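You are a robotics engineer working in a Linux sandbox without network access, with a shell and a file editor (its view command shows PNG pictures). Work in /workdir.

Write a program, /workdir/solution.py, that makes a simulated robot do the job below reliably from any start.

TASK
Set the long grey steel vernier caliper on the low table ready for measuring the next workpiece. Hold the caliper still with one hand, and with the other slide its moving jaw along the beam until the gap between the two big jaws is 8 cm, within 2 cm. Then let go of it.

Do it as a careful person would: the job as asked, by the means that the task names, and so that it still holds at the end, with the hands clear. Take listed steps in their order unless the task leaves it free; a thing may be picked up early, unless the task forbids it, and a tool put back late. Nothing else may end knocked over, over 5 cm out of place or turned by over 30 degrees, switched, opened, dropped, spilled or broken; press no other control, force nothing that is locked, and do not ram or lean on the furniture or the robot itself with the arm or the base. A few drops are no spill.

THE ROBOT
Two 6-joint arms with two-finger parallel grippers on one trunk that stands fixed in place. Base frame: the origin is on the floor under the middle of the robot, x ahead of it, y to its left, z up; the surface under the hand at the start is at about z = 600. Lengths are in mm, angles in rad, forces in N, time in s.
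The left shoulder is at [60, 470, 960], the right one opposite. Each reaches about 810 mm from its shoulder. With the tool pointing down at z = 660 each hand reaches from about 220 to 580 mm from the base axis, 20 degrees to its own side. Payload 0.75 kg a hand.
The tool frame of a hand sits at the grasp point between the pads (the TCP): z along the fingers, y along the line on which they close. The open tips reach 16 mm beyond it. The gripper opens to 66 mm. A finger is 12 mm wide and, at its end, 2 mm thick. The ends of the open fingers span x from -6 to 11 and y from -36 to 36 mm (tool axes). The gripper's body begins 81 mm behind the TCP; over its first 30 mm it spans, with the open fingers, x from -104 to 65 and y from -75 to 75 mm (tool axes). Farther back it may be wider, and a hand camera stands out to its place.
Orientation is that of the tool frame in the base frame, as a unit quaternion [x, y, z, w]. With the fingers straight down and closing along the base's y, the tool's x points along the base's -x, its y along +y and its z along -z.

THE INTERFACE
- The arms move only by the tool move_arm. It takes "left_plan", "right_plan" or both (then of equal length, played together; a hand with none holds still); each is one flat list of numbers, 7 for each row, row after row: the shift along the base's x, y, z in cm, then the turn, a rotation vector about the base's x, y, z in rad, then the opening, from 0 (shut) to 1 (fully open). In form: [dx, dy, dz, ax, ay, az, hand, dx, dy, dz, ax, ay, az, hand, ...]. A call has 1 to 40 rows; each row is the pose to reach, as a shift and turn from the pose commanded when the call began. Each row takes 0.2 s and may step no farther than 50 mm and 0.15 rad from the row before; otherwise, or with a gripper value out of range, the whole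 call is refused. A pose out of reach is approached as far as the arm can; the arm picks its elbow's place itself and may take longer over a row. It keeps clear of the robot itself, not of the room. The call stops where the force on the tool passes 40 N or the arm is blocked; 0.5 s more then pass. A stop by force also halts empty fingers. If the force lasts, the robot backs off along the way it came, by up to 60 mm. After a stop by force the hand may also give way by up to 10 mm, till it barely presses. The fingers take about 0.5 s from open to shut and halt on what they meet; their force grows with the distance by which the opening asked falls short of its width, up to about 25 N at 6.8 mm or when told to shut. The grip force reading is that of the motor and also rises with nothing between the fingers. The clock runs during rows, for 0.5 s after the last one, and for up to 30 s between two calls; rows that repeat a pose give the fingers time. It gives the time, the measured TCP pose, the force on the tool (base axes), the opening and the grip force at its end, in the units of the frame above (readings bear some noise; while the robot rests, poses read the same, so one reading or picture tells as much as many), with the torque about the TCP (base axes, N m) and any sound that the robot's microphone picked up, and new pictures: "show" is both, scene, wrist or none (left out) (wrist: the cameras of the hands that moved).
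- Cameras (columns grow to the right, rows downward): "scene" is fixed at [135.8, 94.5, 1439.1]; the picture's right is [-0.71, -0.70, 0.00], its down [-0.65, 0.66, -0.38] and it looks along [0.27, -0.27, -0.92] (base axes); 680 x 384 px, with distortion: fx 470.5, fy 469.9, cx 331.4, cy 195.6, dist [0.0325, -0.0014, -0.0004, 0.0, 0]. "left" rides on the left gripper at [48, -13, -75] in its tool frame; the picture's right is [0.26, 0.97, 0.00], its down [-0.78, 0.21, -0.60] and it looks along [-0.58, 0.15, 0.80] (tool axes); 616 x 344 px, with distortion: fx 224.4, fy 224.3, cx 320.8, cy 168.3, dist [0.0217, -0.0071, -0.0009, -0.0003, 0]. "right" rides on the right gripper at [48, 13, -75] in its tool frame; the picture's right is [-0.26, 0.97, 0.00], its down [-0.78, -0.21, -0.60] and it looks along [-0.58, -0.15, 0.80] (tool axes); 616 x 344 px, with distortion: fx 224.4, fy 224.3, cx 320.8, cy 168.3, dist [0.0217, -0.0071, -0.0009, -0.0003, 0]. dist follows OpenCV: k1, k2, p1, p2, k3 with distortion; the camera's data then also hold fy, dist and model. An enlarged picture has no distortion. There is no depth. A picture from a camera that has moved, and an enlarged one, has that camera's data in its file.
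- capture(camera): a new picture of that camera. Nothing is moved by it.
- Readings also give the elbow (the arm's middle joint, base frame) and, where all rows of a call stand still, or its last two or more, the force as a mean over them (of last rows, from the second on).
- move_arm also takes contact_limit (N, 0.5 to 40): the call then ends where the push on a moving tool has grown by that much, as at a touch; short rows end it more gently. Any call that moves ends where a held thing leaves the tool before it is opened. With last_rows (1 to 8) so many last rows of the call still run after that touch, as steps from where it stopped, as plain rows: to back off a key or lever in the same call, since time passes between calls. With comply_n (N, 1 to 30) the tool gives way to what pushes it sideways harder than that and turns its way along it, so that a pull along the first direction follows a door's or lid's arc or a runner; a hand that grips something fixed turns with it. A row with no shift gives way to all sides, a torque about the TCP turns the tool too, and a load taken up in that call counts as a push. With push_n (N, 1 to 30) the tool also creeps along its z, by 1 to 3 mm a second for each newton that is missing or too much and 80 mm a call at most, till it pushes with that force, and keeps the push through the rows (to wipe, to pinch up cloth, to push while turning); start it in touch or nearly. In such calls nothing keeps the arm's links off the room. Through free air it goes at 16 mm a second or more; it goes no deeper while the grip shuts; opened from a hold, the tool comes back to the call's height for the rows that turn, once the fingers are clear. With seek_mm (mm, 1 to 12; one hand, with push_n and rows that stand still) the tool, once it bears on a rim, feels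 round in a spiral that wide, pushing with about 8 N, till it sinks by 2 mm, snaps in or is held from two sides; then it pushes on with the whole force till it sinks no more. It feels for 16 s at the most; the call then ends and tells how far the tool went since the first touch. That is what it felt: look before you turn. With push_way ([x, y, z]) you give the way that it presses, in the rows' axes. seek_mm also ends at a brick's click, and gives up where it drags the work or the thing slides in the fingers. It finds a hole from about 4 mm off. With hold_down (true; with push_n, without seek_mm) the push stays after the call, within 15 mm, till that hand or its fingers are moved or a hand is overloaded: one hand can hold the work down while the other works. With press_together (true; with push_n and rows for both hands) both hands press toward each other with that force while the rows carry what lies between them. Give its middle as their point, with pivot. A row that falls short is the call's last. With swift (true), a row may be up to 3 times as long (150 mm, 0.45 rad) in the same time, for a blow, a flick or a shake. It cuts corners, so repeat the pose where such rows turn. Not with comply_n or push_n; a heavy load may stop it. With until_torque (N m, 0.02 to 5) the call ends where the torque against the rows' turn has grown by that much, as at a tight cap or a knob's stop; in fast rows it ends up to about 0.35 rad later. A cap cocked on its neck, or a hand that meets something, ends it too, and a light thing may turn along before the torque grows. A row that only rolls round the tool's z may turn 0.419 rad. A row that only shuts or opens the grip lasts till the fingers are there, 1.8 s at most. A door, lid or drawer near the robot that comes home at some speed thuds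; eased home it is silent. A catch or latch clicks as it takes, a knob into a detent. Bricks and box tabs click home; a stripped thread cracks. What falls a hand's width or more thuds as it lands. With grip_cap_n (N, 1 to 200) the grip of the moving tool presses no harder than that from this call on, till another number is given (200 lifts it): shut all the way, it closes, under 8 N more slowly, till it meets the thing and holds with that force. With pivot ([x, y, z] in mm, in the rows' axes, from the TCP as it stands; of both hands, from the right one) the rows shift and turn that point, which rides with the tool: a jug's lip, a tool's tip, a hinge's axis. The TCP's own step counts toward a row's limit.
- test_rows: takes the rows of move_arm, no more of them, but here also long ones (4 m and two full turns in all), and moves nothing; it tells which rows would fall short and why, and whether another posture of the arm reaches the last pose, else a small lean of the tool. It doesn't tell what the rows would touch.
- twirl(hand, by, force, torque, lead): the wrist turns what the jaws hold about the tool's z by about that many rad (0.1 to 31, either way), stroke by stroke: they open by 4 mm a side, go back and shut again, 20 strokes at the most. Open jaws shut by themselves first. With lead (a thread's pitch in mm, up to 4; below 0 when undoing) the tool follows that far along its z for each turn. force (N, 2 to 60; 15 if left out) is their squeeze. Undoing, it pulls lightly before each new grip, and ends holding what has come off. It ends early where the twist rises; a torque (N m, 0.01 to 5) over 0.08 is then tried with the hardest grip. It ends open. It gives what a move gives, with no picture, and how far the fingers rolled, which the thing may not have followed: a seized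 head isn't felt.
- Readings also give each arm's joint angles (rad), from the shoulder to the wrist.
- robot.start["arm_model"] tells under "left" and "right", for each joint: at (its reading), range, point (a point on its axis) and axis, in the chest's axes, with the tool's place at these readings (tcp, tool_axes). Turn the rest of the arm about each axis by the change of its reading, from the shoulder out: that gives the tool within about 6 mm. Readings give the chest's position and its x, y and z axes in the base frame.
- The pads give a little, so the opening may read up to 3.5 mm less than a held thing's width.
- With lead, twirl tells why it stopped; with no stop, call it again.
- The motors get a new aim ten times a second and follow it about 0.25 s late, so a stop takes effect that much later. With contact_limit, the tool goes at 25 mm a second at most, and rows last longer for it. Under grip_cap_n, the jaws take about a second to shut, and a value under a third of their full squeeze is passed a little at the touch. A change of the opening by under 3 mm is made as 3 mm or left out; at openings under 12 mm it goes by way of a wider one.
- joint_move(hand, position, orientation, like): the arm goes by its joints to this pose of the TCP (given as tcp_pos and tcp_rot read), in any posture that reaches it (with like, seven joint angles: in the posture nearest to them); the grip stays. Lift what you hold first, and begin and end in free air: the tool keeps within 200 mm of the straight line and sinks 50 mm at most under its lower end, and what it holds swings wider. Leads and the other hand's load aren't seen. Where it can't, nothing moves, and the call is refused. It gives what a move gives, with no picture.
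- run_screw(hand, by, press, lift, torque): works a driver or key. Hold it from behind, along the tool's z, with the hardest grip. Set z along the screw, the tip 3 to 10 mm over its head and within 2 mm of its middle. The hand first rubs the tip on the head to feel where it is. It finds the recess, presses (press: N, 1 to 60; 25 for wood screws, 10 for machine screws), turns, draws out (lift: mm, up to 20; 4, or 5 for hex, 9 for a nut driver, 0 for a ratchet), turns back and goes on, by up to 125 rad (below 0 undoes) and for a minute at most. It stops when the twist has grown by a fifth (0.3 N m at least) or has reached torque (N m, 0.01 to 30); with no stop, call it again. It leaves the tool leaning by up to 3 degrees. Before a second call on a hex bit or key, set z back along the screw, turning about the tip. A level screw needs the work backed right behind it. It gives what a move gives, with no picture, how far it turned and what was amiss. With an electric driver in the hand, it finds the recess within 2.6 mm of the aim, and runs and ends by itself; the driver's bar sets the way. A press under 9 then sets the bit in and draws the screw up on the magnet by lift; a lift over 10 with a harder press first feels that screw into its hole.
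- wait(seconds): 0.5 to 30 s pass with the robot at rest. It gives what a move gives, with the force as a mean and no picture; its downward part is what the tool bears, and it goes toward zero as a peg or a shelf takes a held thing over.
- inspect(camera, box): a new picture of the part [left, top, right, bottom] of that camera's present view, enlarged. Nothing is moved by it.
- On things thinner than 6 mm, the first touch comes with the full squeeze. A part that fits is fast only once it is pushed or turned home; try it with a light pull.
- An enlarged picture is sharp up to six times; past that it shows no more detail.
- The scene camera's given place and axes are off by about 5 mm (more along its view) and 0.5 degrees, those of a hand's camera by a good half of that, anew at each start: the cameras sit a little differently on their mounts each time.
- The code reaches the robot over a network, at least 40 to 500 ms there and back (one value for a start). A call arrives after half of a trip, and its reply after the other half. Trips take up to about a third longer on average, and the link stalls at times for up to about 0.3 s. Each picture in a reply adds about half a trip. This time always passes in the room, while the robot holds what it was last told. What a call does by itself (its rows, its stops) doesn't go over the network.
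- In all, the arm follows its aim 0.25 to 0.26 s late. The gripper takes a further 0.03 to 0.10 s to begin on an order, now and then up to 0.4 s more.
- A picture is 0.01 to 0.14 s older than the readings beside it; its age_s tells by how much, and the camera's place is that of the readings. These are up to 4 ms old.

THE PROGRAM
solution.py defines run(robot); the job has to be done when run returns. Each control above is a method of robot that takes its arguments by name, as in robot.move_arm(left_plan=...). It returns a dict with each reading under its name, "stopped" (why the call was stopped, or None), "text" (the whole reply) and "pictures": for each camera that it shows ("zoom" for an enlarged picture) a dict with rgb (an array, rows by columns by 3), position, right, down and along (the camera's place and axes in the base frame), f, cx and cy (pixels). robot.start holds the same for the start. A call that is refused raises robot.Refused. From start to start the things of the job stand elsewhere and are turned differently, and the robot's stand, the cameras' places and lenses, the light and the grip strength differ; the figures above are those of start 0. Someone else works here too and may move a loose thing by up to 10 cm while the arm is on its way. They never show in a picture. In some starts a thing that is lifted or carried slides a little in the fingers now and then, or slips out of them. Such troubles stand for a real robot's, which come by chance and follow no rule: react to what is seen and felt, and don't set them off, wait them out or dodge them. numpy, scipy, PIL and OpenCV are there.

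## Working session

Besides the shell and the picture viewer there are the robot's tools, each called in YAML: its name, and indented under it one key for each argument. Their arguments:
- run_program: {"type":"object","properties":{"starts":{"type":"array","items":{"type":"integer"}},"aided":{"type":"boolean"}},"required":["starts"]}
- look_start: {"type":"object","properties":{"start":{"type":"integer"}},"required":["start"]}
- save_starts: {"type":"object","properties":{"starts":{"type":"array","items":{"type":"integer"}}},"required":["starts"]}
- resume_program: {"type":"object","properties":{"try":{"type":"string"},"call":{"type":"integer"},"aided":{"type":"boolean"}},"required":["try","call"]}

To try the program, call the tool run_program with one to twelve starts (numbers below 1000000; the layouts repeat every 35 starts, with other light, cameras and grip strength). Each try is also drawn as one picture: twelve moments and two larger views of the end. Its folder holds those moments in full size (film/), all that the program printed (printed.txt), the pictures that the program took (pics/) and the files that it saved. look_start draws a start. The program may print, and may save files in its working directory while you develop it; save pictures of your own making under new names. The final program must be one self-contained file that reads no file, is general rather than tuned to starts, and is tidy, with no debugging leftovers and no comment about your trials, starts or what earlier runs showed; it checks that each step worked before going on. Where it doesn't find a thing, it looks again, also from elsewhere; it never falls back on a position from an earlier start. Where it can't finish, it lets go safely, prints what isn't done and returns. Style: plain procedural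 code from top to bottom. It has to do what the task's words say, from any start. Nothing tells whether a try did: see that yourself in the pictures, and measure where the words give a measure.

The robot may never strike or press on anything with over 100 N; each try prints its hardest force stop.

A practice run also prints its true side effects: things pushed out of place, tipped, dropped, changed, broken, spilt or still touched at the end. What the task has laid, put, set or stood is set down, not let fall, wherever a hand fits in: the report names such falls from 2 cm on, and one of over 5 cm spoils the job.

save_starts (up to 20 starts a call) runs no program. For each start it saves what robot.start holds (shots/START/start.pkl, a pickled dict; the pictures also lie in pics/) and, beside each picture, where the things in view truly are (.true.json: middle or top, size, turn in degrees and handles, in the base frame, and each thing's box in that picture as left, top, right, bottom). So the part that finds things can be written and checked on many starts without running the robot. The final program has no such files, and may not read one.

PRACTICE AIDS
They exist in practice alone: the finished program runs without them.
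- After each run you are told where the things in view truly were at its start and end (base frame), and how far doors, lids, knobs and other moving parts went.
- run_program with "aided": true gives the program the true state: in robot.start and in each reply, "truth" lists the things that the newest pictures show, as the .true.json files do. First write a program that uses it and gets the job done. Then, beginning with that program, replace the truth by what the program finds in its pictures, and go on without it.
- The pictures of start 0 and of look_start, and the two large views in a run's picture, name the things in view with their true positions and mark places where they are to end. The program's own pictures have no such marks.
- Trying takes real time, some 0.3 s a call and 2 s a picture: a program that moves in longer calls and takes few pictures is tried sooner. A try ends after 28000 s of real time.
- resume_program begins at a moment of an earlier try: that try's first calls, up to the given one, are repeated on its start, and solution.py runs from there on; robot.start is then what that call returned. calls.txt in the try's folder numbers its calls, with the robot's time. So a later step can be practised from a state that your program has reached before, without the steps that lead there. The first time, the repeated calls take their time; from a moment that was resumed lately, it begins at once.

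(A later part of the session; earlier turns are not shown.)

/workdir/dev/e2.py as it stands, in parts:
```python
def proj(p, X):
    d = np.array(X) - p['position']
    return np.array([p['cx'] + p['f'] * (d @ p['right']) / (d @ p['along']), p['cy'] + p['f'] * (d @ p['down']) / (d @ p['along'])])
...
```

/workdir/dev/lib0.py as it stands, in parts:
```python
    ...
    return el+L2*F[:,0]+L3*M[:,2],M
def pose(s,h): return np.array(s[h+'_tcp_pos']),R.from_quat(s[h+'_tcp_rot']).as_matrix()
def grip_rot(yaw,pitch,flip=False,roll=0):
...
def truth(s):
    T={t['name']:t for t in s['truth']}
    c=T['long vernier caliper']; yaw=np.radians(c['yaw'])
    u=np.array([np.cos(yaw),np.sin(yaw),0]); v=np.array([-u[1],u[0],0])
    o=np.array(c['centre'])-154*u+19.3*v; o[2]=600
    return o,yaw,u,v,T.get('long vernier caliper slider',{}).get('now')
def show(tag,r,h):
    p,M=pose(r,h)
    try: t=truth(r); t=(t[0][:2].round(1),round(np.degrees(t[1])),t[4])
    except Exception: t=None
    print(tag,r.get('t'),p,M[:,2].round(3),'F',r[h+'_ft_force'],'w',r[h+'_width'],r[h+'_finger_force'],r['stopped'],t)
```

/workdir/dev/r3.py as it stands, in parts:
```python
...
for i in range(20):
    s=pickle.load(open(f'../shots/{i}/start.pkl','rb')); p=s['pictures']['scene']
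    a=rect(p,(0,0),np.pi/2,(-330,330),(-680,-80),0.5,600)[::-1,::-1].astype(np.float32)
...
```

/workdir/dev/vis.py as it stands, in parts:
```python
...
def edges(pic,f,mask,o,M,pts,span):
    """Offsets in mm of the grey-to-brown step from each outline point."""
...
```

View /workdir/dev/a.png

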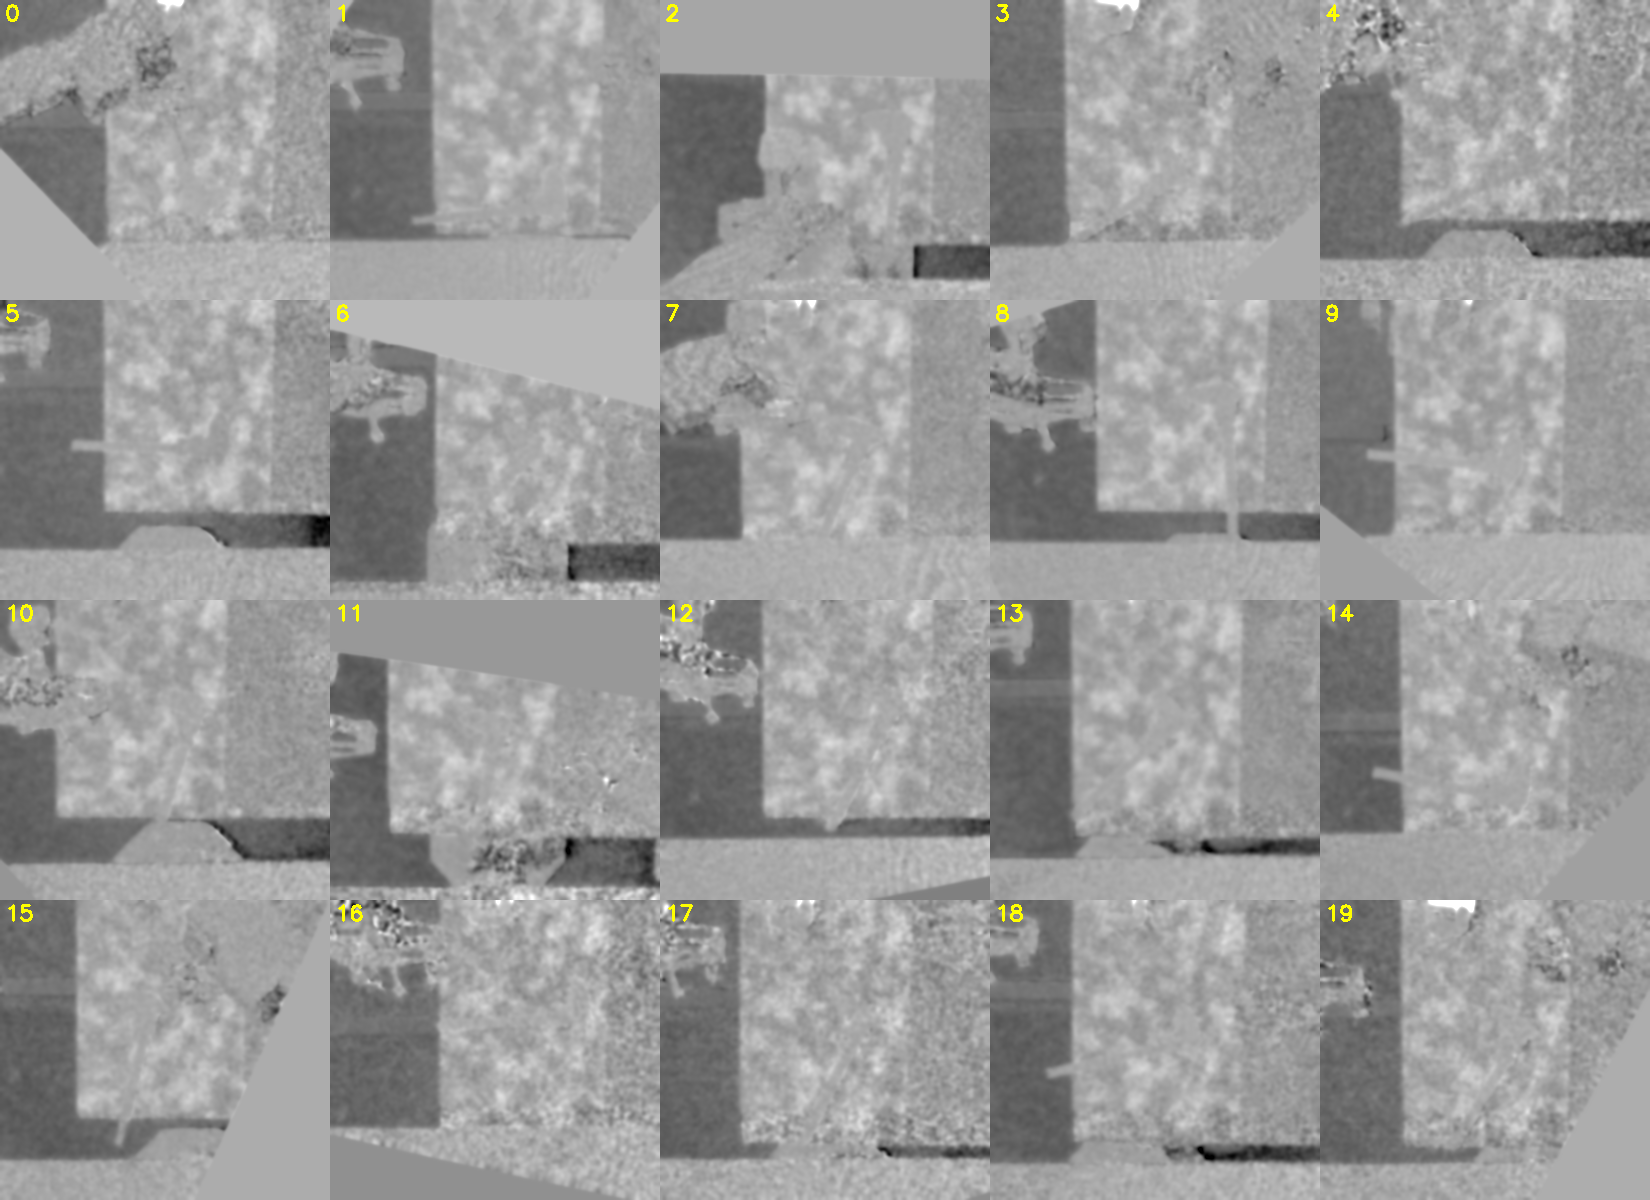

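```bash
cd /workdir/dev; cat > src.py <<'E'
"""Open a vernier caliper to 8 cm: one hand holds the beam, the other draws the slider along it.

Lengths are in mm. The caliper's frame has its origin under the head end of the beam, u along the
beam toward the tail and v to the left of that. A place is (x, y, yaw) of this frame on the table.
"""
from collections import namedtuple
from itertools import product
import pickle  # dbg

import cv2
import numpy as np
from scipy.ndimage import gaussian_filter1d, map_coordinates
from scipy.spatial.transform import Rotation

GOAL_GAP, GAP_SLACK = 80.0, 10.0
TABLE_Z = 600.0
UP = np.array([0.0, 0.0, 1.0])
LOG = []  # dbg


def dbg(*a):  # dbg
    print('   ', *[np.round(x, 1) if isinstance(x, (np.ndarray, float)) else x for x in a])  # dbg
def dbg_fit(f):  # dbg
    return None if f is None else (f.origin.round(1).tolist(), np.degrees(Rotation.from_matrix(f.axes).as_euler('ZXY')).round(1).tolist(), 'gap %.1f match %.2f n %d' % (f.gap, f.match, f.count))  # dbg
def dbg_truth(r):  # dbg
    T = {t['name']: t for t in r.get('truth', [])}  # dbg
    c = T.get('long vernier caliper')  # dbg
    if c:  # dbg
        a = np.radians(c['yaw'])  # dbg
        return 'TRUE', (np.array(c['centre'][:2]) - 154 * np.array([np.cos(a), np.sin(a)]) + 19.3 * np.array([-np.sin(a), np.cos(a)])).round().tolist(), c['yaw'], 'tilt', c['tilt'], c['foot_top_z'], T.get('long vernier caliper slider', {}).get('now')  # dbg
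    return ''  # dbg
def box(u0, u1, v0, v1):
    return [(u0, v0), (u1, v0), (u1, v1), (u0, v1)]


# The shut caliper: outline, bottom and top of each part, and whether it rides on the slider.
PARTS = [
    (box(0, 308, -8.6, 8.6), 2, 7, 0),                                             # beam
    ([(0, -8.6), (2.3, -49.5), (14, -75.3), (19, -75.3), (19, -8.6)], 0, 7, 0),    # fixed big jaw
    (box(7.5, 19, 8.6, 21), 1, 5, 0),
    ([(19, 21), (26.5, 21), (25.3, 27.5), (20.5, 36), (19, 36)], 1, 4, 0),         # fixed small jaw
    (box(19, 73, -21.5, 14.7), 0, 6, 1),                                           # slider
    ([(19, -21.5), (19, -75.3), (24, -75.3), (35.8, -49.5), (38, -21.5)], 1, 6, 1),  # moving big jaw
    (box(19, 31, 14.7, 20.7), 1, 6, 1),
    ([(11.7, 15.5), (19, 15.5), (19, 37), (18, 37), (13.2, 27.5)], 4, 6, 1),       # moving small jaw
    (box(52, 68, -29, -21.5), 2, 6, 1),                                            # thumb pad
    (box(84.3, 99, -21.3, 14.7), 0, 6, 1),                                         # rear block
]
MIDDLE_U, TAIL_U, BEAM_WIDTH = 154.0, 289.0, 17.2
BLOCK_U, BLOCK_V, BLOCK_WIDTH = 91.6, -3.3, 36.0    # the slider is held here, clear of the lock screw

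# The robot: links, joint limits, the shelf that carries the arms, and a hand as balls (x, y, z, radius).
SHOULDER = {'left': np.array([60.0, 470.0, 960.0]), 'right': np.array([60.0, -470.0, 960.0])}
UPPER_ARM, FOREARM, WRIST_TO_TCP, TCP_TO_TIP, FULL_OPENING = 305.9, 300.0, 199.8, 16.0, 66.0
LOWEST_UPPER_ARM, ROLL_LIMIT = 0.152, 3.05
SHELF_X, SHELF_Z, SHELF_HALF = 185.0, 865.0, 15.0
HAND_BALLS = np.array([(0, 20, -5, 14), (0, -20, -5, 14), (0, 28, -45, 24), (0, -28, -45, 24),
                       (0, 52, -92, 27), (0, -52, -92, 27), (0, 20, -95, 30), (0, -20, -95, 30),
                       (48, 0, -78, 22), (-76, 0, -108, 34), (-40, 0, -120, 25), (0, 0, -130, 36),
                       (0, 0, -165, 36), (0, 0, -200, 38)], float)
FOREARM_BALLS = np.array([(40, 38), (80, 38), (120, 34), (170, 28), (220, 28), (270, 34)], float)
RADII = np.r_[HAND_BALLS[:, 3], FOREARM_BALLS[:, 1]]
FINGER = np.array([(-9, -3, 18), (9, -3, 18), (9, 5, 18), (-9, 5, 18), (-20, -1, -55), (22, 0, -55),
                   (22, 45, -50), (-25, 45, -55), (22, 22, -25)], float)
HOVER = 55.0

Fit = namedtuple('Fit', 'origin axes gap match count')
Grip = namedtuple('Grip', 'hand u v width pitch roll flip')


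class Setback(Exception):
    """A step did not work out; the hands let go and the job is taken up from a fresh look."""


# ---------------------------------------------------------------- geometry of the arms

def turn(axis, angle):
    """Rotation matrices about x, y or z (0, 1, 2), for one angle or an array of them."""
    angle = np.asarray(angle, float)
    i, j = (axis + 1) % 3, (axis + 2) % 3
    m = np.zeros(angle.shape + (3, 3))
    m[..., axis, axis] = 1
    m[..., i, i] = m[..., j, j] = np.cos(angle)
    m[..., j, i], m[..., i, j] = np.sin(angle), -np.sin(angle)
    return m


def wrap(angle):
    return (angle + np.pi) % (2 * np.pi) - np.pi


def turn_between(start, end):
    return Rotation.from_matrix(end @ start.T).as_rotvec()


def arm_angles(hand, pos, axes):
    """Heading, slopes of upper arm and forearm, and the three wrist angles of a tool pose."""
    x, y, z = np.moveaxis(pos - WRIST_TO_TCP * axes[..., 2] - SHOULDER[hand], -1, 0)
    heading, out = np.arctan2(y, x), np.hypot(x, y)
    far = np.hypot(out, z)
    bend = np.arccos(np.clip((UPPER_ARM ** 2 + far ** 2 - FOREARM ** 2) / (2 * UPPER_ARM * far), -1, 1))
    upper = np.arctan2(z, out) + bend
    fore = np.arctan2(z - UPPER_ARM * np.sin(upper), out - UPPER_ARM * np.cos(upper))
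    a = turn(1, fore) @ turn(2, -heading) @ axes
    return np.stack([heading, upper, fore, np.arctan2(a[..., 1, 2], -a[..., 2, 2]),
                     np.arccos(np.clip(a[..., 0, 2], -1, 1)), np.arctan2(a[..., 0, 1], -a[..., 0, 0])], -1)


def tool_pose(hand, q):
    upper, fore = turn(2, q[0]) @ turn(1, -q[1]), turn(2, q[0]) @ turn(1, -q[2])
    axes = fore @ turn(0, q[3]) @ turn(1, q[4]) @ turn(0, q[5]) @ turn(1, np.pi / 2)
    return SHOULDER[hand] + UPPER_ARM * upper[:, 0] + FOREARM * fore[:, 0] + WRIST_TO_TCP * axes[:, 2], axes


def arm_balls(hand, pos, axes):
    q = arm_angles(hand, pos, axes)
    along = (turn(2, q[..., 0]) @ turn(1, -q[..., 2]))[..., None, :, 0]
    balls = pos[..., None, :] + HAND_BALLS[:, :3] @ axes.swapaxes(-1, -2)
    return np.concatenate([balls, balls[..., -1:, :] - FOREARM_BALLS[:, :1] * along], -2)


def room(hand, pos, axes):
    """About how many mm a tool pose lies within the arm's reach, joint limits and the shelf."""
    q, balls = arm_angles(hand, pos, axes), arm_balls(hand, pos, axes)
    x, y, z = np.moveaxis(pos - WRIST_TO_TCP * axes[..., 2] - SHOULDER[hand], -1, 0)
    drop = z - UPPER_ARM * np.sin(LOWEST_UPPER_ARM)
    reach = UPPER_ARM * np.cos(LOWEST_UPPER_ARM) + np.sqrt(np.maximum(FOREARM ** 2 - drop ** 2, 0))
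    shelf = np.hypot(np.maximum(balls[..., 0] - SHELF_X, 0),
                     np.maximum(np.abs(balls[..., 2] - SHELF_Z) - SHELF_HALF, 0)) - RADII
    return np.min([reach - np.hypot(x, y), shelf.min(-1) + 10, 100 * (ROLL_LIMIT - np.abs(q[..., 5])),
                   100 * (q[..., 4] - 0.1), 100 * (2.2 - np.abs(q[..., 3]))], 0)


def frame(place):
    return np.concatenate([place[..., :2], place[..., 2:] * 0 + TABLE_Z], -1), turn(2, place[..., 2])


def place_of(fit):
    return np.r_[fit.origin[:2], np.arctan2(fit.axes[1, 0], fit.axes[0, 0])]


def grip_pose(origin, axes, grip, lift=0.0):
    """The tool pose of a grip across the beam, with the fingertips `lift` above the table."""
    facing = np.diag([-1.0, 1, -1] if grip.flip else [1.0, -1, -1])
    tool = axes @ turn(0, grip.roll) @ turn(1, grip.pitch) @ facing
    lean = np.sin(grip.pitch)
    tip = origin + axes @ [grip.u - 6 * lean, grip.v, 6 * abs(lean)] + lift * UP
    return tip - TCP_TO_TIP * tool[..., 2], tool


def grip_room(place, grip):
    return np.minimum(*[room(grip.hand, *grip_pose(*frame(place), grip, lift)) for lift in (0, HOVER)])


# ---------------------------------------------------------------- seeing the caliper

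def outline(gap, step):
    """Rows of u, v, outward normal, bottom, top and 'rides on the slider' round the silhouette."""
    shapes = [np.float32(shape) + np.float32([gap * rides, 0]) for shape, _, _, rides in PARTS]
    rows = []
    for shape, (_, bottom, top, rides) in zip(shapes, PARTS):
        for a, b in zip(shape, np.roll(shape, -1, 0)):
            length = np.linalg.norm(b - a)
            normal = np.array([b[1] - a[1], a[0] - b[0]]) / length
            count = int((length - 2) // step) + 1 if length > 4 else 0
            for s in (np.arange(count) - (count - 1) / 2) * step + length / 2:
                p = a + (b - a) * s / length
                beside = [tuple(map(float, p + d * normal)) for d in (1, 4.5)]
                if all(cv2.pointPolygonTest(other, q, False) < 0 for other in shapes for q in beside):
                    rows.append([*p, *normal, bottom, top, rides])
    return np.array(rows)


def project(pic, points):
    d = points - pic['position']
    depth = np.maximum(d @ pic['along'], 1.0)
    x, y = d @ pic['right'] / depth, d @ pic['down'] / depth
    if 'dist' in pic:
        k1, k2, p1, p2, k3 = pic['dist']
        r = np.minimum(x * x + y * y, 4.0)
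        gain = 1 + r * (k1 + r * (k2 + r * k3))
        x, y = x * gain + 2 * p1 * x * y + p2 * (r + 2 * x * x), y * gain + p1 * (r + 2 * y * y) + 2 * p2 * x * y
    return np.stack([pic['cx'] + pic['f'] * x, pic['cy'] + pic.get('fy', pic['f']) * y], -1)


def read_picture(pic, fingers=None):
    """Adds `warmth` (low on steel, high on table and floor) and `clear` (not behind the fingers)."""
    logs = np.log(cv2.GaussianBlur(pic['rgb'].astype(np.float32), (0, 0), 0.7) + 6)
    clear = np.zeros(logs.shape[:2], np.float32)
    clear[2:-2, 2:-2] = 1
    if fingers is not None:
        pos, axes, width = fingers
        for side in (-1, 1):
            corners = project(pic, pos + ((FINGER + [0, width / 2, 0]) * [1, side, 1]) @ axes.T)
            cv2.fillConvexPoly(clear, cv2.convexHull(corners.astype(np.int32)), 0)
    return dict(pic, warmth=logs[..., 0] - logs[..., 2], clear=clear)


def from_above(pic, image, xs, ys, z):
    """An image of that picture, resampled on a level grid: rows go along y, columns along x."""
    grid = np.stack([*np.meshgrid(xs, ys), np.full((len(ys), len(xs)), z)], -1)
    return cv2.remap(image, project(pic, grid).astype(np.float32), None, cv2.INTER_LINEAR)


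def search(pic, points, centre, span, yaws, cell):
    """Scores the outline at each yaw with its middle within `span` of `centre`; best places first."""
    pad, half = int(180 / cell), int(span / cell)
    steps = np.arange(-half - pad, half + pad + 1) * cell
    grid = (centre[0] + steps, centre[1] + steps, TABLE_Z + 4)
    clear = cv2.erode(from_above(pic, pic['clear'], *grid), np.ones((3, 3)))
    gy, gx = np.gradient(cv2.GaussianBlur(from_above(pic, pic['warmth'], *grid), (0, 0), 1.0))
    gx, gy = [cv2.GaussianBlur(g * clear / np.sqrt(gx * gx + gy * gy + 0.04 ** 2), (0, 0), 1.0) for g in (gx, gy)]
    size, found = 2 * half + 1, []
    for yaw in yaws:
        t = turn(2, yaw)[:2, :2]
        cells = np.rint((points[:, :2] - [MIDDLE_U, 0]) @ t.T / cell).astype(int) + pad
        score = np.zeros((size, size), np.float32)
        for (i, j), (nx, ny) in zip(cells, np.float32(points[:, 2:4] @ t.T)):
            score += nx * gx[j:j + size, i:i + size] + ny * gy[j:j + size, i:i + size]
        j, i = np.unravel_index(score.argmax(), score.shape)
        found.append((score[j, i], np.r_[centre[:2] + steps[[i + pad, j + pad]] - MIDDLE_U * t[:, 0], yaw]))
    return [place for _, place in sorted(found, key=lambda item: -item[0])]


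def find_edges(pic, origin, axes, points, span):
    """For each outline point: its place and normal, and the offset and height of the colour step."""
    normals = points[:, 2:4] @ axes[:, :2].T
    places = origin + points[:, :2] @ axes[:, :2].T
    side_shows = ((pic['position'] - places) * normals).sum(1) > 0
    places = places + np.where(side_shows, points[:, 4], points[:, 5])[:, None] * axes[:, 2]
    offsets = np.arange(-span - 2, span + 2.01, 0.25)
    pixels = project(pic, places[:, None] + offsets[:, None] * normals[:, None])
    at = [pixels[..., 1], pixels[..., 0]]
    clear = map_coordinates(pic['clear'], at, order=0) > 0
    profile = gaussian_filter1d(map_coordinates(pic['warmth'], at, order=1, mode='nearest'), 2.0, axis=1)
    slope = np.gradient(profile, axis=1) * clear * np.exp(-0.5 * (offsets / (1.2 * span)) ** 2)
    best, rows = 8 + slope[:, 8:-8].argmax(1), np.arange(len(points))
    height = profile[rows, best + 7] - profile[rows, best - 7]
    return places, normals, offsets[best], height, clear[:, np.abs(offsets) <= 2].all(1)


def refine(pic, origin, axes, gap, tilt):
    """Fits pose and gap to the picture's edges. `tilt` is how far the camera may be off, in rad."""
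    prior = np.array([20, 20, 2, tilt, tilt, 0.2, 2]) ** -2.0
    total, points, first_gap = np.zeros(7), outline(gap, 2.0), gap
    for span in (9, 6, 4, 3, 2, 2):
        moved = points + np.outer(points[:, 6], np.eye(7)[0] * (gap - first_gap))
        places, normals, offset, height, seen = find_edges(pic, origin, axes, moved, span)
        if seen.sum() < 25:
            return Fit(origin, axes, gap, 0.0, 0)
        sight = np.cross(np.cross(axes[:, 2], normals), places + offset[:, None] * normals - pic['position'])
        sight /= np.linalg.norm(sight, axis=1)[:, None]
        miss = (sight * (pic['position'] - places)).sum(1)
        centre = places[seen].mean(0)
        jac = np.c_[sight, np.cross(places - centre, sight), sight @ axes[:, 0] * points[:, 6]]
        step = np.zeros(7)
        for _ in range(6):
            weight = seen * np.clip(height / 0.2, 0, 1) ** 2 / (1 + (4 * (miss - jac @ step) / span) ** 2) ** 2
            step = np.linalg.solve(jac.T @ (jac * weight[:, None]) + np.diag(prior),
                                   jac.T @ (weight * miss) - prior * total)
        t = Rotation.from_rotvec(step[3:6]).as_matrix()
        origin, axes, gap = centre + t @ (origin - centre) + step[:3], t @ axes, max(gap + step[6], 0.0)
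        total += step
    good = seen & (height > 0.1) & (np.abs(offset) < 1.6)
    return Fit(origin, axes, gap, good.sum() / seen.sum(), int(good.sum()))


def likely_gap(pic, origin, axes):
    points = outline(0, 2.0)
    points = points[(points[:, 6] == 1) & (points[:, 0] > 19.5)]
    scores = []
    for gap in range(0, 201, 2):
        _, _, offset, height, seen = find_edges(pic, origin + gap * axes[:, 0], axes, points, 3)
        scores.append((seen * np.clip(height, 0, 0.25) * (1 - np.abs(offset) / 5)).sum())
    return 2.0 * np.argmax(scores)


def find_anywhere(pic, tilt):
    """The best fit on the whole table, whatever the gap."""
    points = outline(0, 3.0)
    places = search(pic, points[points[:, 6] == 0], np.array([380.0, 0.0]), 330, np.radians(range(0, 360, 2)), 3.0)
    tried, fits = [], []
    for place in places:
        if len(tried) < 4 and all(abs(wrap(place[2] - yaw)) > 0.15 for yaw in tried):
            tried.append(place[2])
            fits.append(refine(pic, *frame(place), likely_gap(pic, *frame(place)), tilt))
    return max(fits, key=lambda fit: fit.count)


def bare_table(pic, fit):
    """A map, in 5 mm cells, of the table's free top (with the caliper's own place) and of what is in the way."""
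    xs, ys = np.arange(0, 800, 5.0), np.arange(-500, 500, 5.0)
    logs = np.log(from_above(pic, cv2.GaussianBlur(np.float32(pic['rgb']), (0, 0), 2.0), xs, ys, TABLE_Z) + 2)
    warmth, redness = logs[..., 0] - logs[..., 2], logs[..., 0] + logs[..., 2] - 2 * logs[..., 1]
    own = np.zeros(warmth.shape, np.uint8)
    for shape, _, _, rides in PARTS:
        corners = fit.origin + (np.array(shape) + [fit.gap * rides, 0]) @ fit.axes[:, :2].T
        cv2.fillPoly(own, [np.rint((corners[:, :2] - [xs[0], ys[0]]) / 5).astype(np.int32)], 1)
    near = cv2.dilate(own, np.ones((7, 7))) > 0
    head = np.hypot(*np.meshgrid(xs - fit.origin[0], ys - fit.origin[1])) < 100
    table = head & ~near & (cv2.dilate(own, np.ones((11, 11))) > 0)
    warm = warmth > (np.median(warmth[table]) + np.median(warmth[own > 0])) / 2
    redness -= np.median(redness[table])
    top = cv2.medianBlur(np.uint8(warm & (redness > -0.07) & (redness < 0.25) | near), 5) > 0
    taken = ~top & (redness > -0.07) & (xs > 270)
    return top, cv2.dilate(np.uint8(taken), np.ones((7, 7))) > 0


# ---------------------------------------------------------------- planning

def lies_well(places, gap, table):
    """Whether the caliper rests safely on the table there, clear of other things."""
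    top, taken = table

    def looked_up(image, points):
        origin, axes = frame(places)
        spots = origin[..., None, :2] + np.array(points, float) @ axes[..., :2, :2].swapaxes(-1, -2)
        return map_coordinates(np.uint8(image), [spots[..., 1] / 5 + 100, spots[..., 0] / 5], order=0) > 0

    bearing = [(10, 20), (10, -50), (90, 25), (90, -25), (150 + gap / 3, 0)]
    rim = [(u, v) for u in (0, 30 + gap) for v in (35, 0, -40, -75)] + [(u, 0) for u in range(60, 310, 40)]
    return looked_up(top, bearing).all(-1) & ~looked_up(taken, rim).any(-1)


def distance(place, other):
    """How far apart two places are: the middle's shift, with a degree of turn counted as 1.7 mm."""
    middles = [p[..., :2] + MIDDLE_U * turn(2, p[..., 2])[..., :2, 0] for p in (place, other)]
    return np.hypot(np.linalg.norm(middles[0] - middles[1], axis=-1), 100 * wrap(place[..., 2] - other[..., 2]))


def between(place, other, share):
    yaw = place[..., 2] + share * wrap(other[..., 2] - place[..., 2])
    middles = [p[..., :2] + MIDDLE_U * turn(2, p[..., 2])[..., :2, 0] for p in (place, other)]
    middle = middles[0] + share * (middles[1] - middles[0])
    return np.concatenate([middle - MIDDLE_U * turn(2, yaw)[..., :2, 0], yaw[..., None]], -1)


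def places_around(place, shifts, turns):
    offsets = np.array(list(product(shifts, shifts, np.radians(turns))))
    yaw = place[2] + offsets[:, 2]
    middle = place[:2] + MIDDLE_U * turn(2, place[2])[:2, 0] + offsets[:, :2]
    return np.c_[middle - MIDDLE_U * turn(2, yaw)[:, :2, 0], yaw]


def grips(hand, u, v, width, pitches, rolls, flips):
    return [Grip(hand, u, v, width, *rest) for rest in product(np.radians(pitches), np.radians(rolls), flips)]


def awkwardness(grip):
    return 30 * grip.pitch ** 2 + 1.8 * grip.width * (grip.roll * 4.0) ** 2


def plan_job(places, gap, need):
    """For each place: the best pair of holding and sliding grips, and its merit (-inf if there is none)."""
    merit, pairs = np.full(len(places), -np.inf), np.empty(len(places), object)
    for slider, holder in (('right', 'left'), ('left', 'right')):
        slides = []
        for grip in grips(slider, BLOCK_U + gap, BLOCK_V, BLOCK_WIDTH, (-30, -20, -10, 0), (-4, 0, 4), (0,)):
            spare = np.minimum(grip_room(places, grip), grip_room(places, grip._replace(u=BLOCK_U + GOAL_GAP)))
            slides.append((grip, spare))
        open_to = np.flatnonzero(np.max([spare for _, spare in slides], 0) >= need)
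        for hold in grips(holder, TAIL_U, 0, BEAM_WIDTH, (-10, 0, 10, 20, 30), (-7, 0, 7), (0, 1)):
            hold_spare = np.zeros(len(places))
            hold_spare[open_to] = grip_room(places[open_to], hold)
            for slide, slide_spare in slides:
                spare = np.minimum(hold_spare, slide_spare)
                value = np.minimum(spare, need + 20) - awkwardness(hold) - awkwardness(slide)
                better = np.flatnonzero((spare >= need) & (value > merit))
                if len(better):
                    better = better[hands_apart(places[better], hold, slide) >= 20]
                    merit[better] = value[better]
                    for i in better:
                        pairs[i] = (hold, slide)
    return merit, pairs


def hands_apart(places, hold, slide):
    """The least distance between the two arms, with the slider at its farthest."""
    slide = slide._replace(u=max(slide.u, BLOCK_U + GOAL_GAP))
    holding = arm_balls(hold.hand, *grip_pose(*frame(places), hold))
    least = []
    for lift in (0, HOVER):
        sliding = arm_balls(slide.hand, *grip_pose(*frame(places), slide, lift))
        gaps = np.linalg.norm(holding[..., None, :] - sliding[..., None, :, :], axis=-1) - RADII[:, None] - RADII
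        least.append(gaps.min((-1, -2)))
    return np.minimum(*least)


def plan_shift(place, gap, goals, merit, table, need):
    """The grip on the bare beam and the goal that serve best for drawing the caliper over the table."""
    spots = [u for u in range(45, 290, 20) if u > gap + 120 or u < gap - 10]
    choices = [grip for hand in SHOULDER for u in spots
               for grip in grips(hand, u, 0, BEAM_WIDTH, (-25, -12, 0, 12, 25), (-10, -5, 0, 5, 10), (0, 1))]
    choices = [(min(spare, need + 15) - awkwardness(grip) - 0.06 * abs(grip.u - 110) - 8 * grip.flip, spare, grip)
               for grip in choices for spare in [grip_room(place, grip)] if spare >= need]
    for share in (1.0, 0.66, 0.33):
        merit = np.where(lies_well(between(place, goals, share), gap, table), merit, -np.inf)
    order = np.argsort(-merit)[:min(300, np.isfinite(merit).sum())]
    best = (-np.inf, None, None)
    for value, spare, grip in sorted(choices, key=lambda choice: -choice[0])[:150] if len(order) else []:
        way = np.array([between(place, goals[order], share) for share in (0.25, 0.5, 0.75, 1.0)])
        spares = grip_room(way, grip).min(0)
        rolls = arm_angles(grip.hand, *grip_pose(*frame(way), grip))[..., 5]
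        first_roll = arm_angles(grip.hand, *grip_pose(*frame(place), grip))[5]
        unbroken = np.abs(np.diff(rolls, axis=0, prepend=first_roll)).max(0) < np.pi
        total = value + merit[order] + 0.5 * np.minimum(spares - need - 15, 0)
        total = np.where((spares >= need) & unbroken, total, -np.inf)
        if total.max() > best[0]:
            best = (total.max(), grip, goals[order[total.argmax()]])
    return best[1:]


# ---------------------------------------------------------------- moving

def pose(state, hand):
    return np.array(state[hand + '_tcp_pos']), Rotation.from_quat(state[hand + '_tcp_rot']).as_matrix()


def play(robot, state, plans, **options):
    """Runs the rows of one hand or both and keeps the readings in `state`."""
    reply = robot.move_arm(**{hand + '_plan': np.ravel(rows).tolist() for hand, rows in plans.items()}, **options)
    state.update(reply)
    for hand in plans:  # dbg
        dbg(' ', reply['t'], hand, 'd', np.array(plans[hand][-1][:3]) * 10, np.degrees(plans[hand][-1][3:6]), '->', pose(reply, hand)[0], 'F', reply[hand + '_ft_force'], 'w', reply[hand + '_width'], dbg_truth(reply), *[k + ': ' + str(v) for k, v in reply.items() if 'reach' in k or 'left the' in k], reply['stopped'] or '')  # dbg
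    if reply['stopped']:
        raise Setback('a move was stopped: %s' % reply['stopped'])


def nudge(robot, state, hand, shift, opening, spin=(0, 0, 0), pace=10.0):
    count = int(max(np.linalg.norm(shift) / pace, np.linalg.norm(spin) * 200 / pace)) + 1
    shares = np.minimum(np.arange(1, count + 2) / count, 1)
    play(robot, state, {hand: [[*(s * np.array(shift) / 10), *(s * np.array(spin)), opening] for s in shares]})


def travel(robot, state, goals, opening):
    """Takes hands through free air to the given arm angles, rolling the wrist early on."""
    starts = {hand: arm_angles(hand, *pose(state, hand)) for hand in goals}
    count = int(max(np.abs(goals[hand] - starts[hand]) @ [16, 16, 12, 8, 8, 0] for hand in goals)) + 2
    count = max(count, *[int(abs(goals[hand][5] - starts[hand][5]) * 16) for hand in goals])
    count += count // 4
    shares = np.linspace(0, 1, count + 1)[:, None] * [1, 1, 1, 1, 1, 1.4]
    paths = {hand: [tool_pose(hand, q) for q in starts[hand] + np.minimum(shares, 1) * (goals[hand] - starts[hand])]
             for hand in goals}
    for first in range(0, count, 38):
        plans = {}
        for hand, path in paths.items():
            (pos, axes), ahead = path[first], path[first + 1:first + 39]
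            plans[hand] = [[*(p - pos) / 10, *turn_between(axes, a), opening] for p, a in ahead + ahead[-1:]]
        play(robot, state, plans)


def steer(robot, state, hand, pos, axes, opening, tries, pace=10.0):
    """Corrects the soft arm by its readings until the tool is at the pose; returns the miss."""
    for _ in range(tries):
        at, facing = pose(state, hand)
        spin = turn_between(facing, axes)
        if np.linalg.norm((pos - at) * [1, 1, 0.5]) < 2 and np.linalg.norm(spin) < 0.02:
            break
        nudge(robot, state, hand, pos - at, opening, spin, pace)
    return np.linalg.norm(pos - pose(state, hand)[0])


def stand_back(robot, state):
    """Lets go, lifts the hands and takes them out to the sides."""
    for hand in sorted(SHOULDER, key=lambda hand: -state[hand + '_width']):
        height = pose(state, hand)[0][2] - TCP_TO_TIP - TABLE_Z
        if height < HOVER - 15:
            opening = min(state[hand + '_width'] + 22, FULL_OPENING) / FULL_OPENING
            nudge(robot, state, hand, (0, 0, 0), opening)
            nudge(robot, state, hand, (HOVER + 15 - height) * UP, opening, pace=15.0)
    goals = {}
    for hand, shoulder in SHOULDER.items():
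        goals[hand] = arm_angles(hand, np.array([400.0, 0.8 * shoulder[1], 820.0]), turn(1, np.pi))
        goals[hand][5] = np.clip(arm_angles(hand, *pose(state, hand))[5], -2.6, 2.6)
    travel(robot, state, goals, 1.0)


# ---------------------------------------------------------------- the steps of the job

def hand_picture(robot, state, hand):
    reply = robot.capture(camera=hand)
    LOG.append((hand, reply['pictures'][hand], pose(state, hand), state[hand + '_width'], reply.get('truth')))  # dbg
    return read_picture(reply['pictures'][hand], (*pose(state, hand), state[hand + '_width']))


def survey(robot, state):
    """Finds the caliper and the free table with the scene camera, or failing that with a hand's."""
    pic = read_picture(robot.capture(camera='scene')['pictures']['scene'])
    fit = find_anywhere(pic, 0.005)
    dbg('scene', dbg_fit(fit))  # dbg
    corners = project(pic, fit.origin + np.array(box(-25, 333, -100, 60)) @ fit.axes[:, :2].T)
    size = np.array(pic['rgb'].shape[1::-1])
    low, high = np.clip(corners.min(0), 0, size - 40), np.clip(corners.max(0), 40, size)
    reply = robot.inspect(camera='scene', box=[int(n) for n in (*low, *high)])
    fit = refine(read_picture(reply['pictures']['zoom']), fit.origin, fit.axes, fit.gap, 0.005)
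    dbg('zoom', dbg_fit(fit), dbg_truth(reply))  # dbg
    if fit.match > 0.6:
        return fit, bare_table(pic, fit)
    raise Setback('the caliper was not found')


def sight(robot, state, grip, expected):
    """The caliper as the hand's own camera sees it, which takes out the arm's errors."""
    pic = hand_picture(robot, state, grip.hand)
    fit = refine(pic, expected.origin, expected.axes, expected.gap, 0.07)
    dbg('sight', dbg_fit(fit))  # dbg
    place = place_of(expected)
    middle = expected.origin + MIDDLE_U * expected.axes[:, 0]
    if fit.match < 0.85:
        place = search(pic, outline(expected.gap, 3.0), middle, 30, place[2] + np.radians(range(-8, 9)), 2.0)[0]
        other = refine(pic, *frame(place), expected.gap, 0.07)
        dbg('search', dbg_fit(other))  # dbg
        fit = other if other.count > 1.1 * fit.count else fit
    LOG.append(('fit', grip, expected, fit))  # dbg
    if fit.match < 0.5:
        raise Setback('the caliper is not where it was seen')
    return fit


def aim(fit, grip):
    """The tool pose for a grip on the sighted caliper, eased toward the planned lean if reach is short."""
    yaw, roll, _ = Rotation.from_matrix(fit.axes).as_euler('ZXY')
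    spot = fit.origin + fit.axes @ [grip.u, grip.v, 0]
    for share in (1.0, 0.6, 0.3, 0.0):
        axes = turn(2, yaw) @ turn(0, share * np.clip(roll, -0.1, 0.1))
        pos, tool = grip_pose(spot, axes, grip._replace(u=0, v=0))
        if room(grip.hand, pos, tool) > 6:
            return pos, tool
    raise Setback('the caliper is out of reach')


def holds(state, grip):
    return abs(state[grip.hand + '_width'] - grip.width) < 4.5 and state[grip.hand + '_finger_force'] > 8


def grasp(robot, state, grip, fit):
    """Comes down astride the caliper until the fingertips touch the table, and shuts. Returns the last sight."""
    hand, opening = grip.hand, min(grip.width + 28, FULL_OPENING) / FULL_OPENING
    dbg('GRASP', hand, grip.u, np.degrees(grip[4:6]), grip.flip)  # dbg
    travel(robot, state, {hand: arm_angles(hand, *grip_pose(*frame(place_of(fit)), grip, HOVER))}, opening)
    fit = sight(robot, state, grip, fit)
    pos, axes = aim(fit, grip)
    for lift in (30, 20):
        steer(robot, state, hand, pos + lift * UP, axes, opening, 1)
    fit = sight(robot, state, grip, fit)
    pos, axes = aim(fit, grip)
    stalls = 0
    while stalls < 2 and pose(state, hand)[0][2] > pos[2] - 7:
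        at, facing = pose(state, hand)
        gain = 0.8 if at[2] > pos[2] + 4 else 0.0
        nudge(robot, state, hand, [*gain * (pos - at)[:2], -3.5], opening, gain * turn_between(facing, axes))
        stalls = stalls + 1 if at[2] - pose(state, hand)[0][2] < 1.2 else 0
    fit = sight(robot, state, grip, fit)
    miss = fit.axes.T @ (pose(state, hand)[0] - aim(fit, grip)[0])
    dbg('miss', miss, np.degrees(fit.axes.T @ turn_between(aim(fit, grip)[1], pose(state, hand)[1])), 'stalls', stalls)  # dbg
    if abs(miss[0]) > (7 if grip.width == BLOCK_WIDTH else 12) or abs(miss[1]) > 9:
        raise Setback('the fingers did not come down astride the caliper')
    play(robot, state, {hand: [[0] * 7] * 3})
    if not holds(state, grip):
        raise Setback('the grip missed')
    nudge(robot, state, hand, 10 * UP, 0)
    return fit


def carry(robot, state, grip, poses, others=()):
    """Takes the shut hand through poses just above the table, watching every grip."""
    for pos, axes in poses:
        steer(robot, state, grip.hand, pos, axes, 0, 1, pace=6.0)
        if not all(holds(state, g) for g in (grip, *others)):
            raise Setback('a grip was lost')


def shift(robot, state, grip, fit, goal):
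    """Draws the caliper over the table to another place."""
    place = place_of(fit)
    grasp(robot, state, grip, fit)
    pos, axes = pose(state, grip.hand)
    origin, start = frame(place)
    count = int(distance(place, goal) / 20) + 1
    frames = [frame(between(place, goal, share)) for share in [*np.arange(1, count + 1) / count, 1]]
    carry(robot, state, grip, [(o + a @ start.T @ (pos - origin) + UP, a @ start.T @ axes) for o, a in frames])
    dbg('after', dbg_fit(refine(hand_picture(robot, state, grip.hand), *frame(goal), fit.gap, 0.07)), goal * [1, 1, 57.3])  # dbg


def set_gap(robot, state, hold, slide, fit):
    """Holds the beam by its tail and draws the slider to the wanted gap."""
    grasp(robot, state, hold, fit)
    seen = grasp(robot, state, slide, fit)
    pos, axes = pose(state, slide.hand)
    anchor = pose(state, hold.hand)[0]
    along = turn(2, place_of(seen)[2])[:, 0]
    way = GOAL_GAP - fit.gap
    count = int(abs(way) / 20) + 1
    for share in [*np.arange(1, count + 1) / count, 1]:
        given = (pose(state, hold.hand)[0] - anchor) @ along
        carry(robot, state, slide, [(pos + (share * way + given) * along + UP, axes)], [hold])
    hand_picture(robot, state, slide.hand), robot.capture(camera='scene'), hand_picture(robot, state, hold.hand)  # dbg


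def run(robot):
    state = dict(robot.start)
    home, touched, need, gap = None, False, 14.0, None
    for _ in range(12):
        try:
            stand_back(robot, state)
            fit, table = survey(robot, state)
            place, gap = place_of(fit), fit.gap
            home = home if touched else place
            if abs(gap - GOAL_GAP) > GAP_SLACK:
                merit, pairs = plan_job(place[None], gap, need)
                if pairs[0] is not None:
                    print('Setting the gap, now %.0f mm.' % gap)
                    set_gap(robot, state, *pairs[0], fit)
                else:
                    goals = places_around(place, range(-150, 151, 15), range(-90, 91, 10))
                    goals = goals[lies_well(goals, gap, table)]
                    merit = plan_job(goals, gap, need + 8)[0] - 0.35 * distance(goals, home)
                    grip, goal = plan_shift(place, gap, goals, merit, table, need)
                    if grip is None:
                        raise Setback('no way to bring the caliper within reach of both hands')
                    print('Drawing the caliper to where both hands reach it.')
                    dbg('goal', goal * [1, 1, 57.3], 'dist', float(distance(place, goal)))  # dbg
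                    shift(robot, state, grip, fit, goal)
                touched = True
            elif distance(place, home) > 20:
                goals = places_around(home, range(-60, 61, 10), range(-30, 31, 6))
                grip, goal = plan_shift(place, gap, goals, -distance(goals, home), table, need)
                if grip is None or distance(goal, home) > distance(place, home) - 12:
                    break
                print('Putting the caliper back in its place.')
                dbg('goal', goal * [1, 1, 57.3], 'dist', float(distance(place, goal)), 'left', float(distance(goal, home)))  # dbg
                shift(robot, state, grip, fit, goal)
            else:
                break
        except Setback as trouble:
            print('Setback: %s.' % trouble)
    print('gap', gap, 'from home', distance(place, home))
    pickle.dump([tuple(tuple(x) if isinstance(x, (Fit, Grip)) else x for x in e) for e in LOG], open('log.pkl', 'wb'))  # dbg
E
cat > t2.py <<'E'
from src import *
import json,time,sys
ims=[]
for y in (150,50,0):
    p=np.array([211.,y,616]); print(room('left',p,turn(1,np.pi)))
for i in range(20):
    s=pickle.load(open(f'../shots/{i}/start.pkl','rb')); pic=read_picture(s['pictures']['scene'])
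    t=time.time()
    fit=find_anywhere(pic,0.005); table=bare_table(pic,fit); place=place_of(fit); gap=2
    t1=time.time()
    im=np.zeros(table[0].shape+(3,),np.uint8); im[...,1]=table[0]*150; im[...,2]=table[1]*150
    im=cv2.resize(im.transpose(1,0,2)[::-1,::-1],None,fx=1.6,fy=1.6,interpolation=0)
    need=14
    merit,pairs=plan_job(place[None],gap,need)
    G=lambda g:(g.hand[0],round(g.u),*np.degrees(g[4:6]).round().tolist(),g.flip)
    out=''
    def draw(pl,col):
        o,a=frame(pl)
        for sh,*_ in PARTS:
            c=o+np.array(sh)@a[:,:2].T
            cv2.polylines(im,[np.c_[(500-c[:,1])/5*1.6,(800-c[:,0])/5*1.6].astype(np.int32)],True,col,1)
    draw(place,(255,255,255))
    if pairs[0] is not None: out=('static',[G(g) for g in pairs[0]],merit.round())
    else:
        goals = places_around(place, range(-150, 151, 15), range(-90, 91, 10))
        goals = goals[lies_well(goals, gap, table)]
        m,pr = plan_job(goals, gap, need + 8)
        grip, goal = plan_shift(place, gap, goals, m- 0.35 * distance(goals, place), table, need)
        if grip is None: out='NONE'
        else:
            draw(goal,(255,255,0))
            k=np.abs(goals-goal).sum(1).argmin()
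            back = places_around(place, range(-60, 61, 10), range(-30, 31, 6))
            g2,b=plan_shift(goal,80,back,-distance(back,place),table,need)
            out=('shift',G(grip),round(float(distance(goal,place))),round(np.degrees(goal[2]-place[2])),[G(g) for g in pr[k]],'back',g2 and (G(g2),round(float(distance(b,place)))))
    print(i,round(fit.match,2),round(fit.gap),out,round(t1-t,1),round(time.time()-t1,1))
    cv2.putText(im,str(i),(5,20),0,0.7,(0,255,255),2); ims.append(im)
cv2.imwrite('a.png',np.vstack([np.hstack(ims[r:r+5]) for r in range(0,20,5)]))
E
python3 t2.py
```

```text
-7.145425680077594
-15.944832965104887
-18.19826333970198
0 0.64 4 NONE 1.7 0.6
1 0.91 5 ('static', [('l', 289, 0.0, 7.0, 1), ('r', 94, -30.0, 4.0, 0)], array([6.])) 1.9 0.1
2 0.87 3 ('shift', ('r', 125, 0.0, 0.0, 0), 185, -70, [('l', 289, 0.0, 7.0, 1), ('r', 94, -30.0, 0.0, 0)], 'back', (('r', 65, 0.0, 0.0, 0), 0)) 1.8 1.5
3 0.85 3 ('shift', ('l', 145, 0.0, 0.0, 0), 48, -20, [('l', 289, 0.0, 7.0, 1), ('r', 94, -30.0, 0.0, 0)], 'back', (('r', 65, -12.0, 0.0, 0), 0)) 1.8 1.9
4 0.85 5 ('static', [('l', 289, 0.0, 7.0, 1), ('r', 94, -30.0, -4.0, 0)], array([-1.])) 2.0 0.0
5 0.95 4 ('shift', ('l', 185, 12.0, 0.0, 0), 57, 10, [('l', 289, 0.0, 0.0, 1), ('r', 94, -30.0, 0.0, 0)], 'back', (('r', 45, 0.0, 0.0, 0), 0)) 1.7 2.1
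6 0.85 4 ('shift', ('r', 125, 0.0, -5.0, 0), 56, -30, [('l', 289, 0.0, 7.0, 1), ('r', 94, -30.0, 0.0, 0)], 'back', (('r', 65, 0.0, 0.0, 0), 0)) 1.7 2.2
7 0.79 2 ('shift', ('r', 145, -12.0, 0.0, 0), 98, -50, [('l', 289, 0.0, 7.0, 1), ('r', 94, -30.0, 0.0, 0)], 'back', (('r', 65, 12.0, 0.0, 0), 0)) 1.7 1.7
8 0.9 3 ('shift', ('r', 125, 0.0, 0.0, 0), 126, -50, [('l', 289, 10.0, 0.0, 1), ('r', 94, -20.0, -4.0, 0)], 'back', (('r', 65, 0.0, 0.0, 0), 0)) 1.7 1.9
9 0.96 2 ('shift', ('l', 125, 12.0, 0.0, 0), 77, 10, [('l', 289, 0.0, 0.0, 1), ('r', 94, -30.0, 0.0, 0)], 'back', (('l', 205, 0.0, 0.0, 0), 0)) 1.9 2.2
10 0.82 3 ('shift', ('r', 145, 12.0, -5.0, 0), 166, 90, [('r', 289, 0.0, -7.0, 1), ('l', 94, -30.0, 0.0, 0)], 'back', (('r', 205, 0.0, 0.0, 0), 10)) 1.7 1.7
11 0.83 3 ('shift', ('l', 145, 0.0, 5.0, 0), 132, 60, [('r', 289, 10.0, 0.0, 1), ('l', 94, -20.0, 4.0, 0)], 'back', (('l', 205, -12.0, 5.0, 0), 0)) 1.8 1.7
12 0.97 2 ('shift', ('r', 125, 0.0, 0.0, 0), 97, -40, [('l', 289, 0.0, 7.0, 1), ('r', 94, -30.0, 0.0, 0)], 'back', (('r', 65, 12.0, 0.0, 0), 0)) 1.7 2.0
13 0.83 5 ('shift', ('l', 125, 12.0, 0.0, 0), 75, -30, [('l', 289, 0.0, 0.0, 1), ('r', 94, -30.0, 0.0, 0)], 'back', (('l', 205, 0.0, 0.0, 0), 0)) 1.7 2.1
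14 0.94 4 ('shift', ('l', 125, 12.0, 0.0, 0), 57, 20, [('l', 289, 0.0, 0.0, 1), ('r', 94, -30.0, 0.0, 0)], 'back', (('r', 65, -12.0, 0.0, 0), 0)) 1.7 1.8
15 0.89 3 ('shift', ('l', 125, 12.0, 0.0, 0), 122, -60, [('l', 289, 0.0, 7.0, 1), ('r', 94, -30.0, -4.0, 0)], 'back', (('l', 205, 0.0, 0.0, 0), 0)) 1.7 1.8
16 0.92 4 ('shift', ('l', 285, 12.0, 0.0, 0), 60, 0, [('l', 289, 0.0, 0.0, 1), ('r', 94, -30.0, 0.0, 0)], 'back', (('r', 45, 0.0, 0.0, 0), 0)) 1.7 2.0
17 0.84 4 ('shift', ('r', 125, 0.0, -5.0, 0), 103, -50, [('l', 289, 0.0, 0.0, 1), ('r', 94, -30.0, 0.0, 0)], 'back', (('l', 225, 0.0, 0.0, 0), 0)) 1.7 2.2
18 0.95 4 ('shift', ('l', 145, 12.0, 0.0, 0), 66, -10, [('l', 289, 0.0, 0.0, 1), ('r', 94, -30.0, 0.0, 0)], 'back', (('l', 205, 0.0, 0.0, 0), 0)) 1.8 2.1
19 0.98 3 ('shift', ('l', 205, 0.0, 0.0, 0), 92, -50, [('l', 289, 0.0, 0.0, 1), ('r', 94, -30.0, 0.0, 0)], 'back', (('l', 205, 0.0, 0.0, 0), 0)) 1.7 2.0
```

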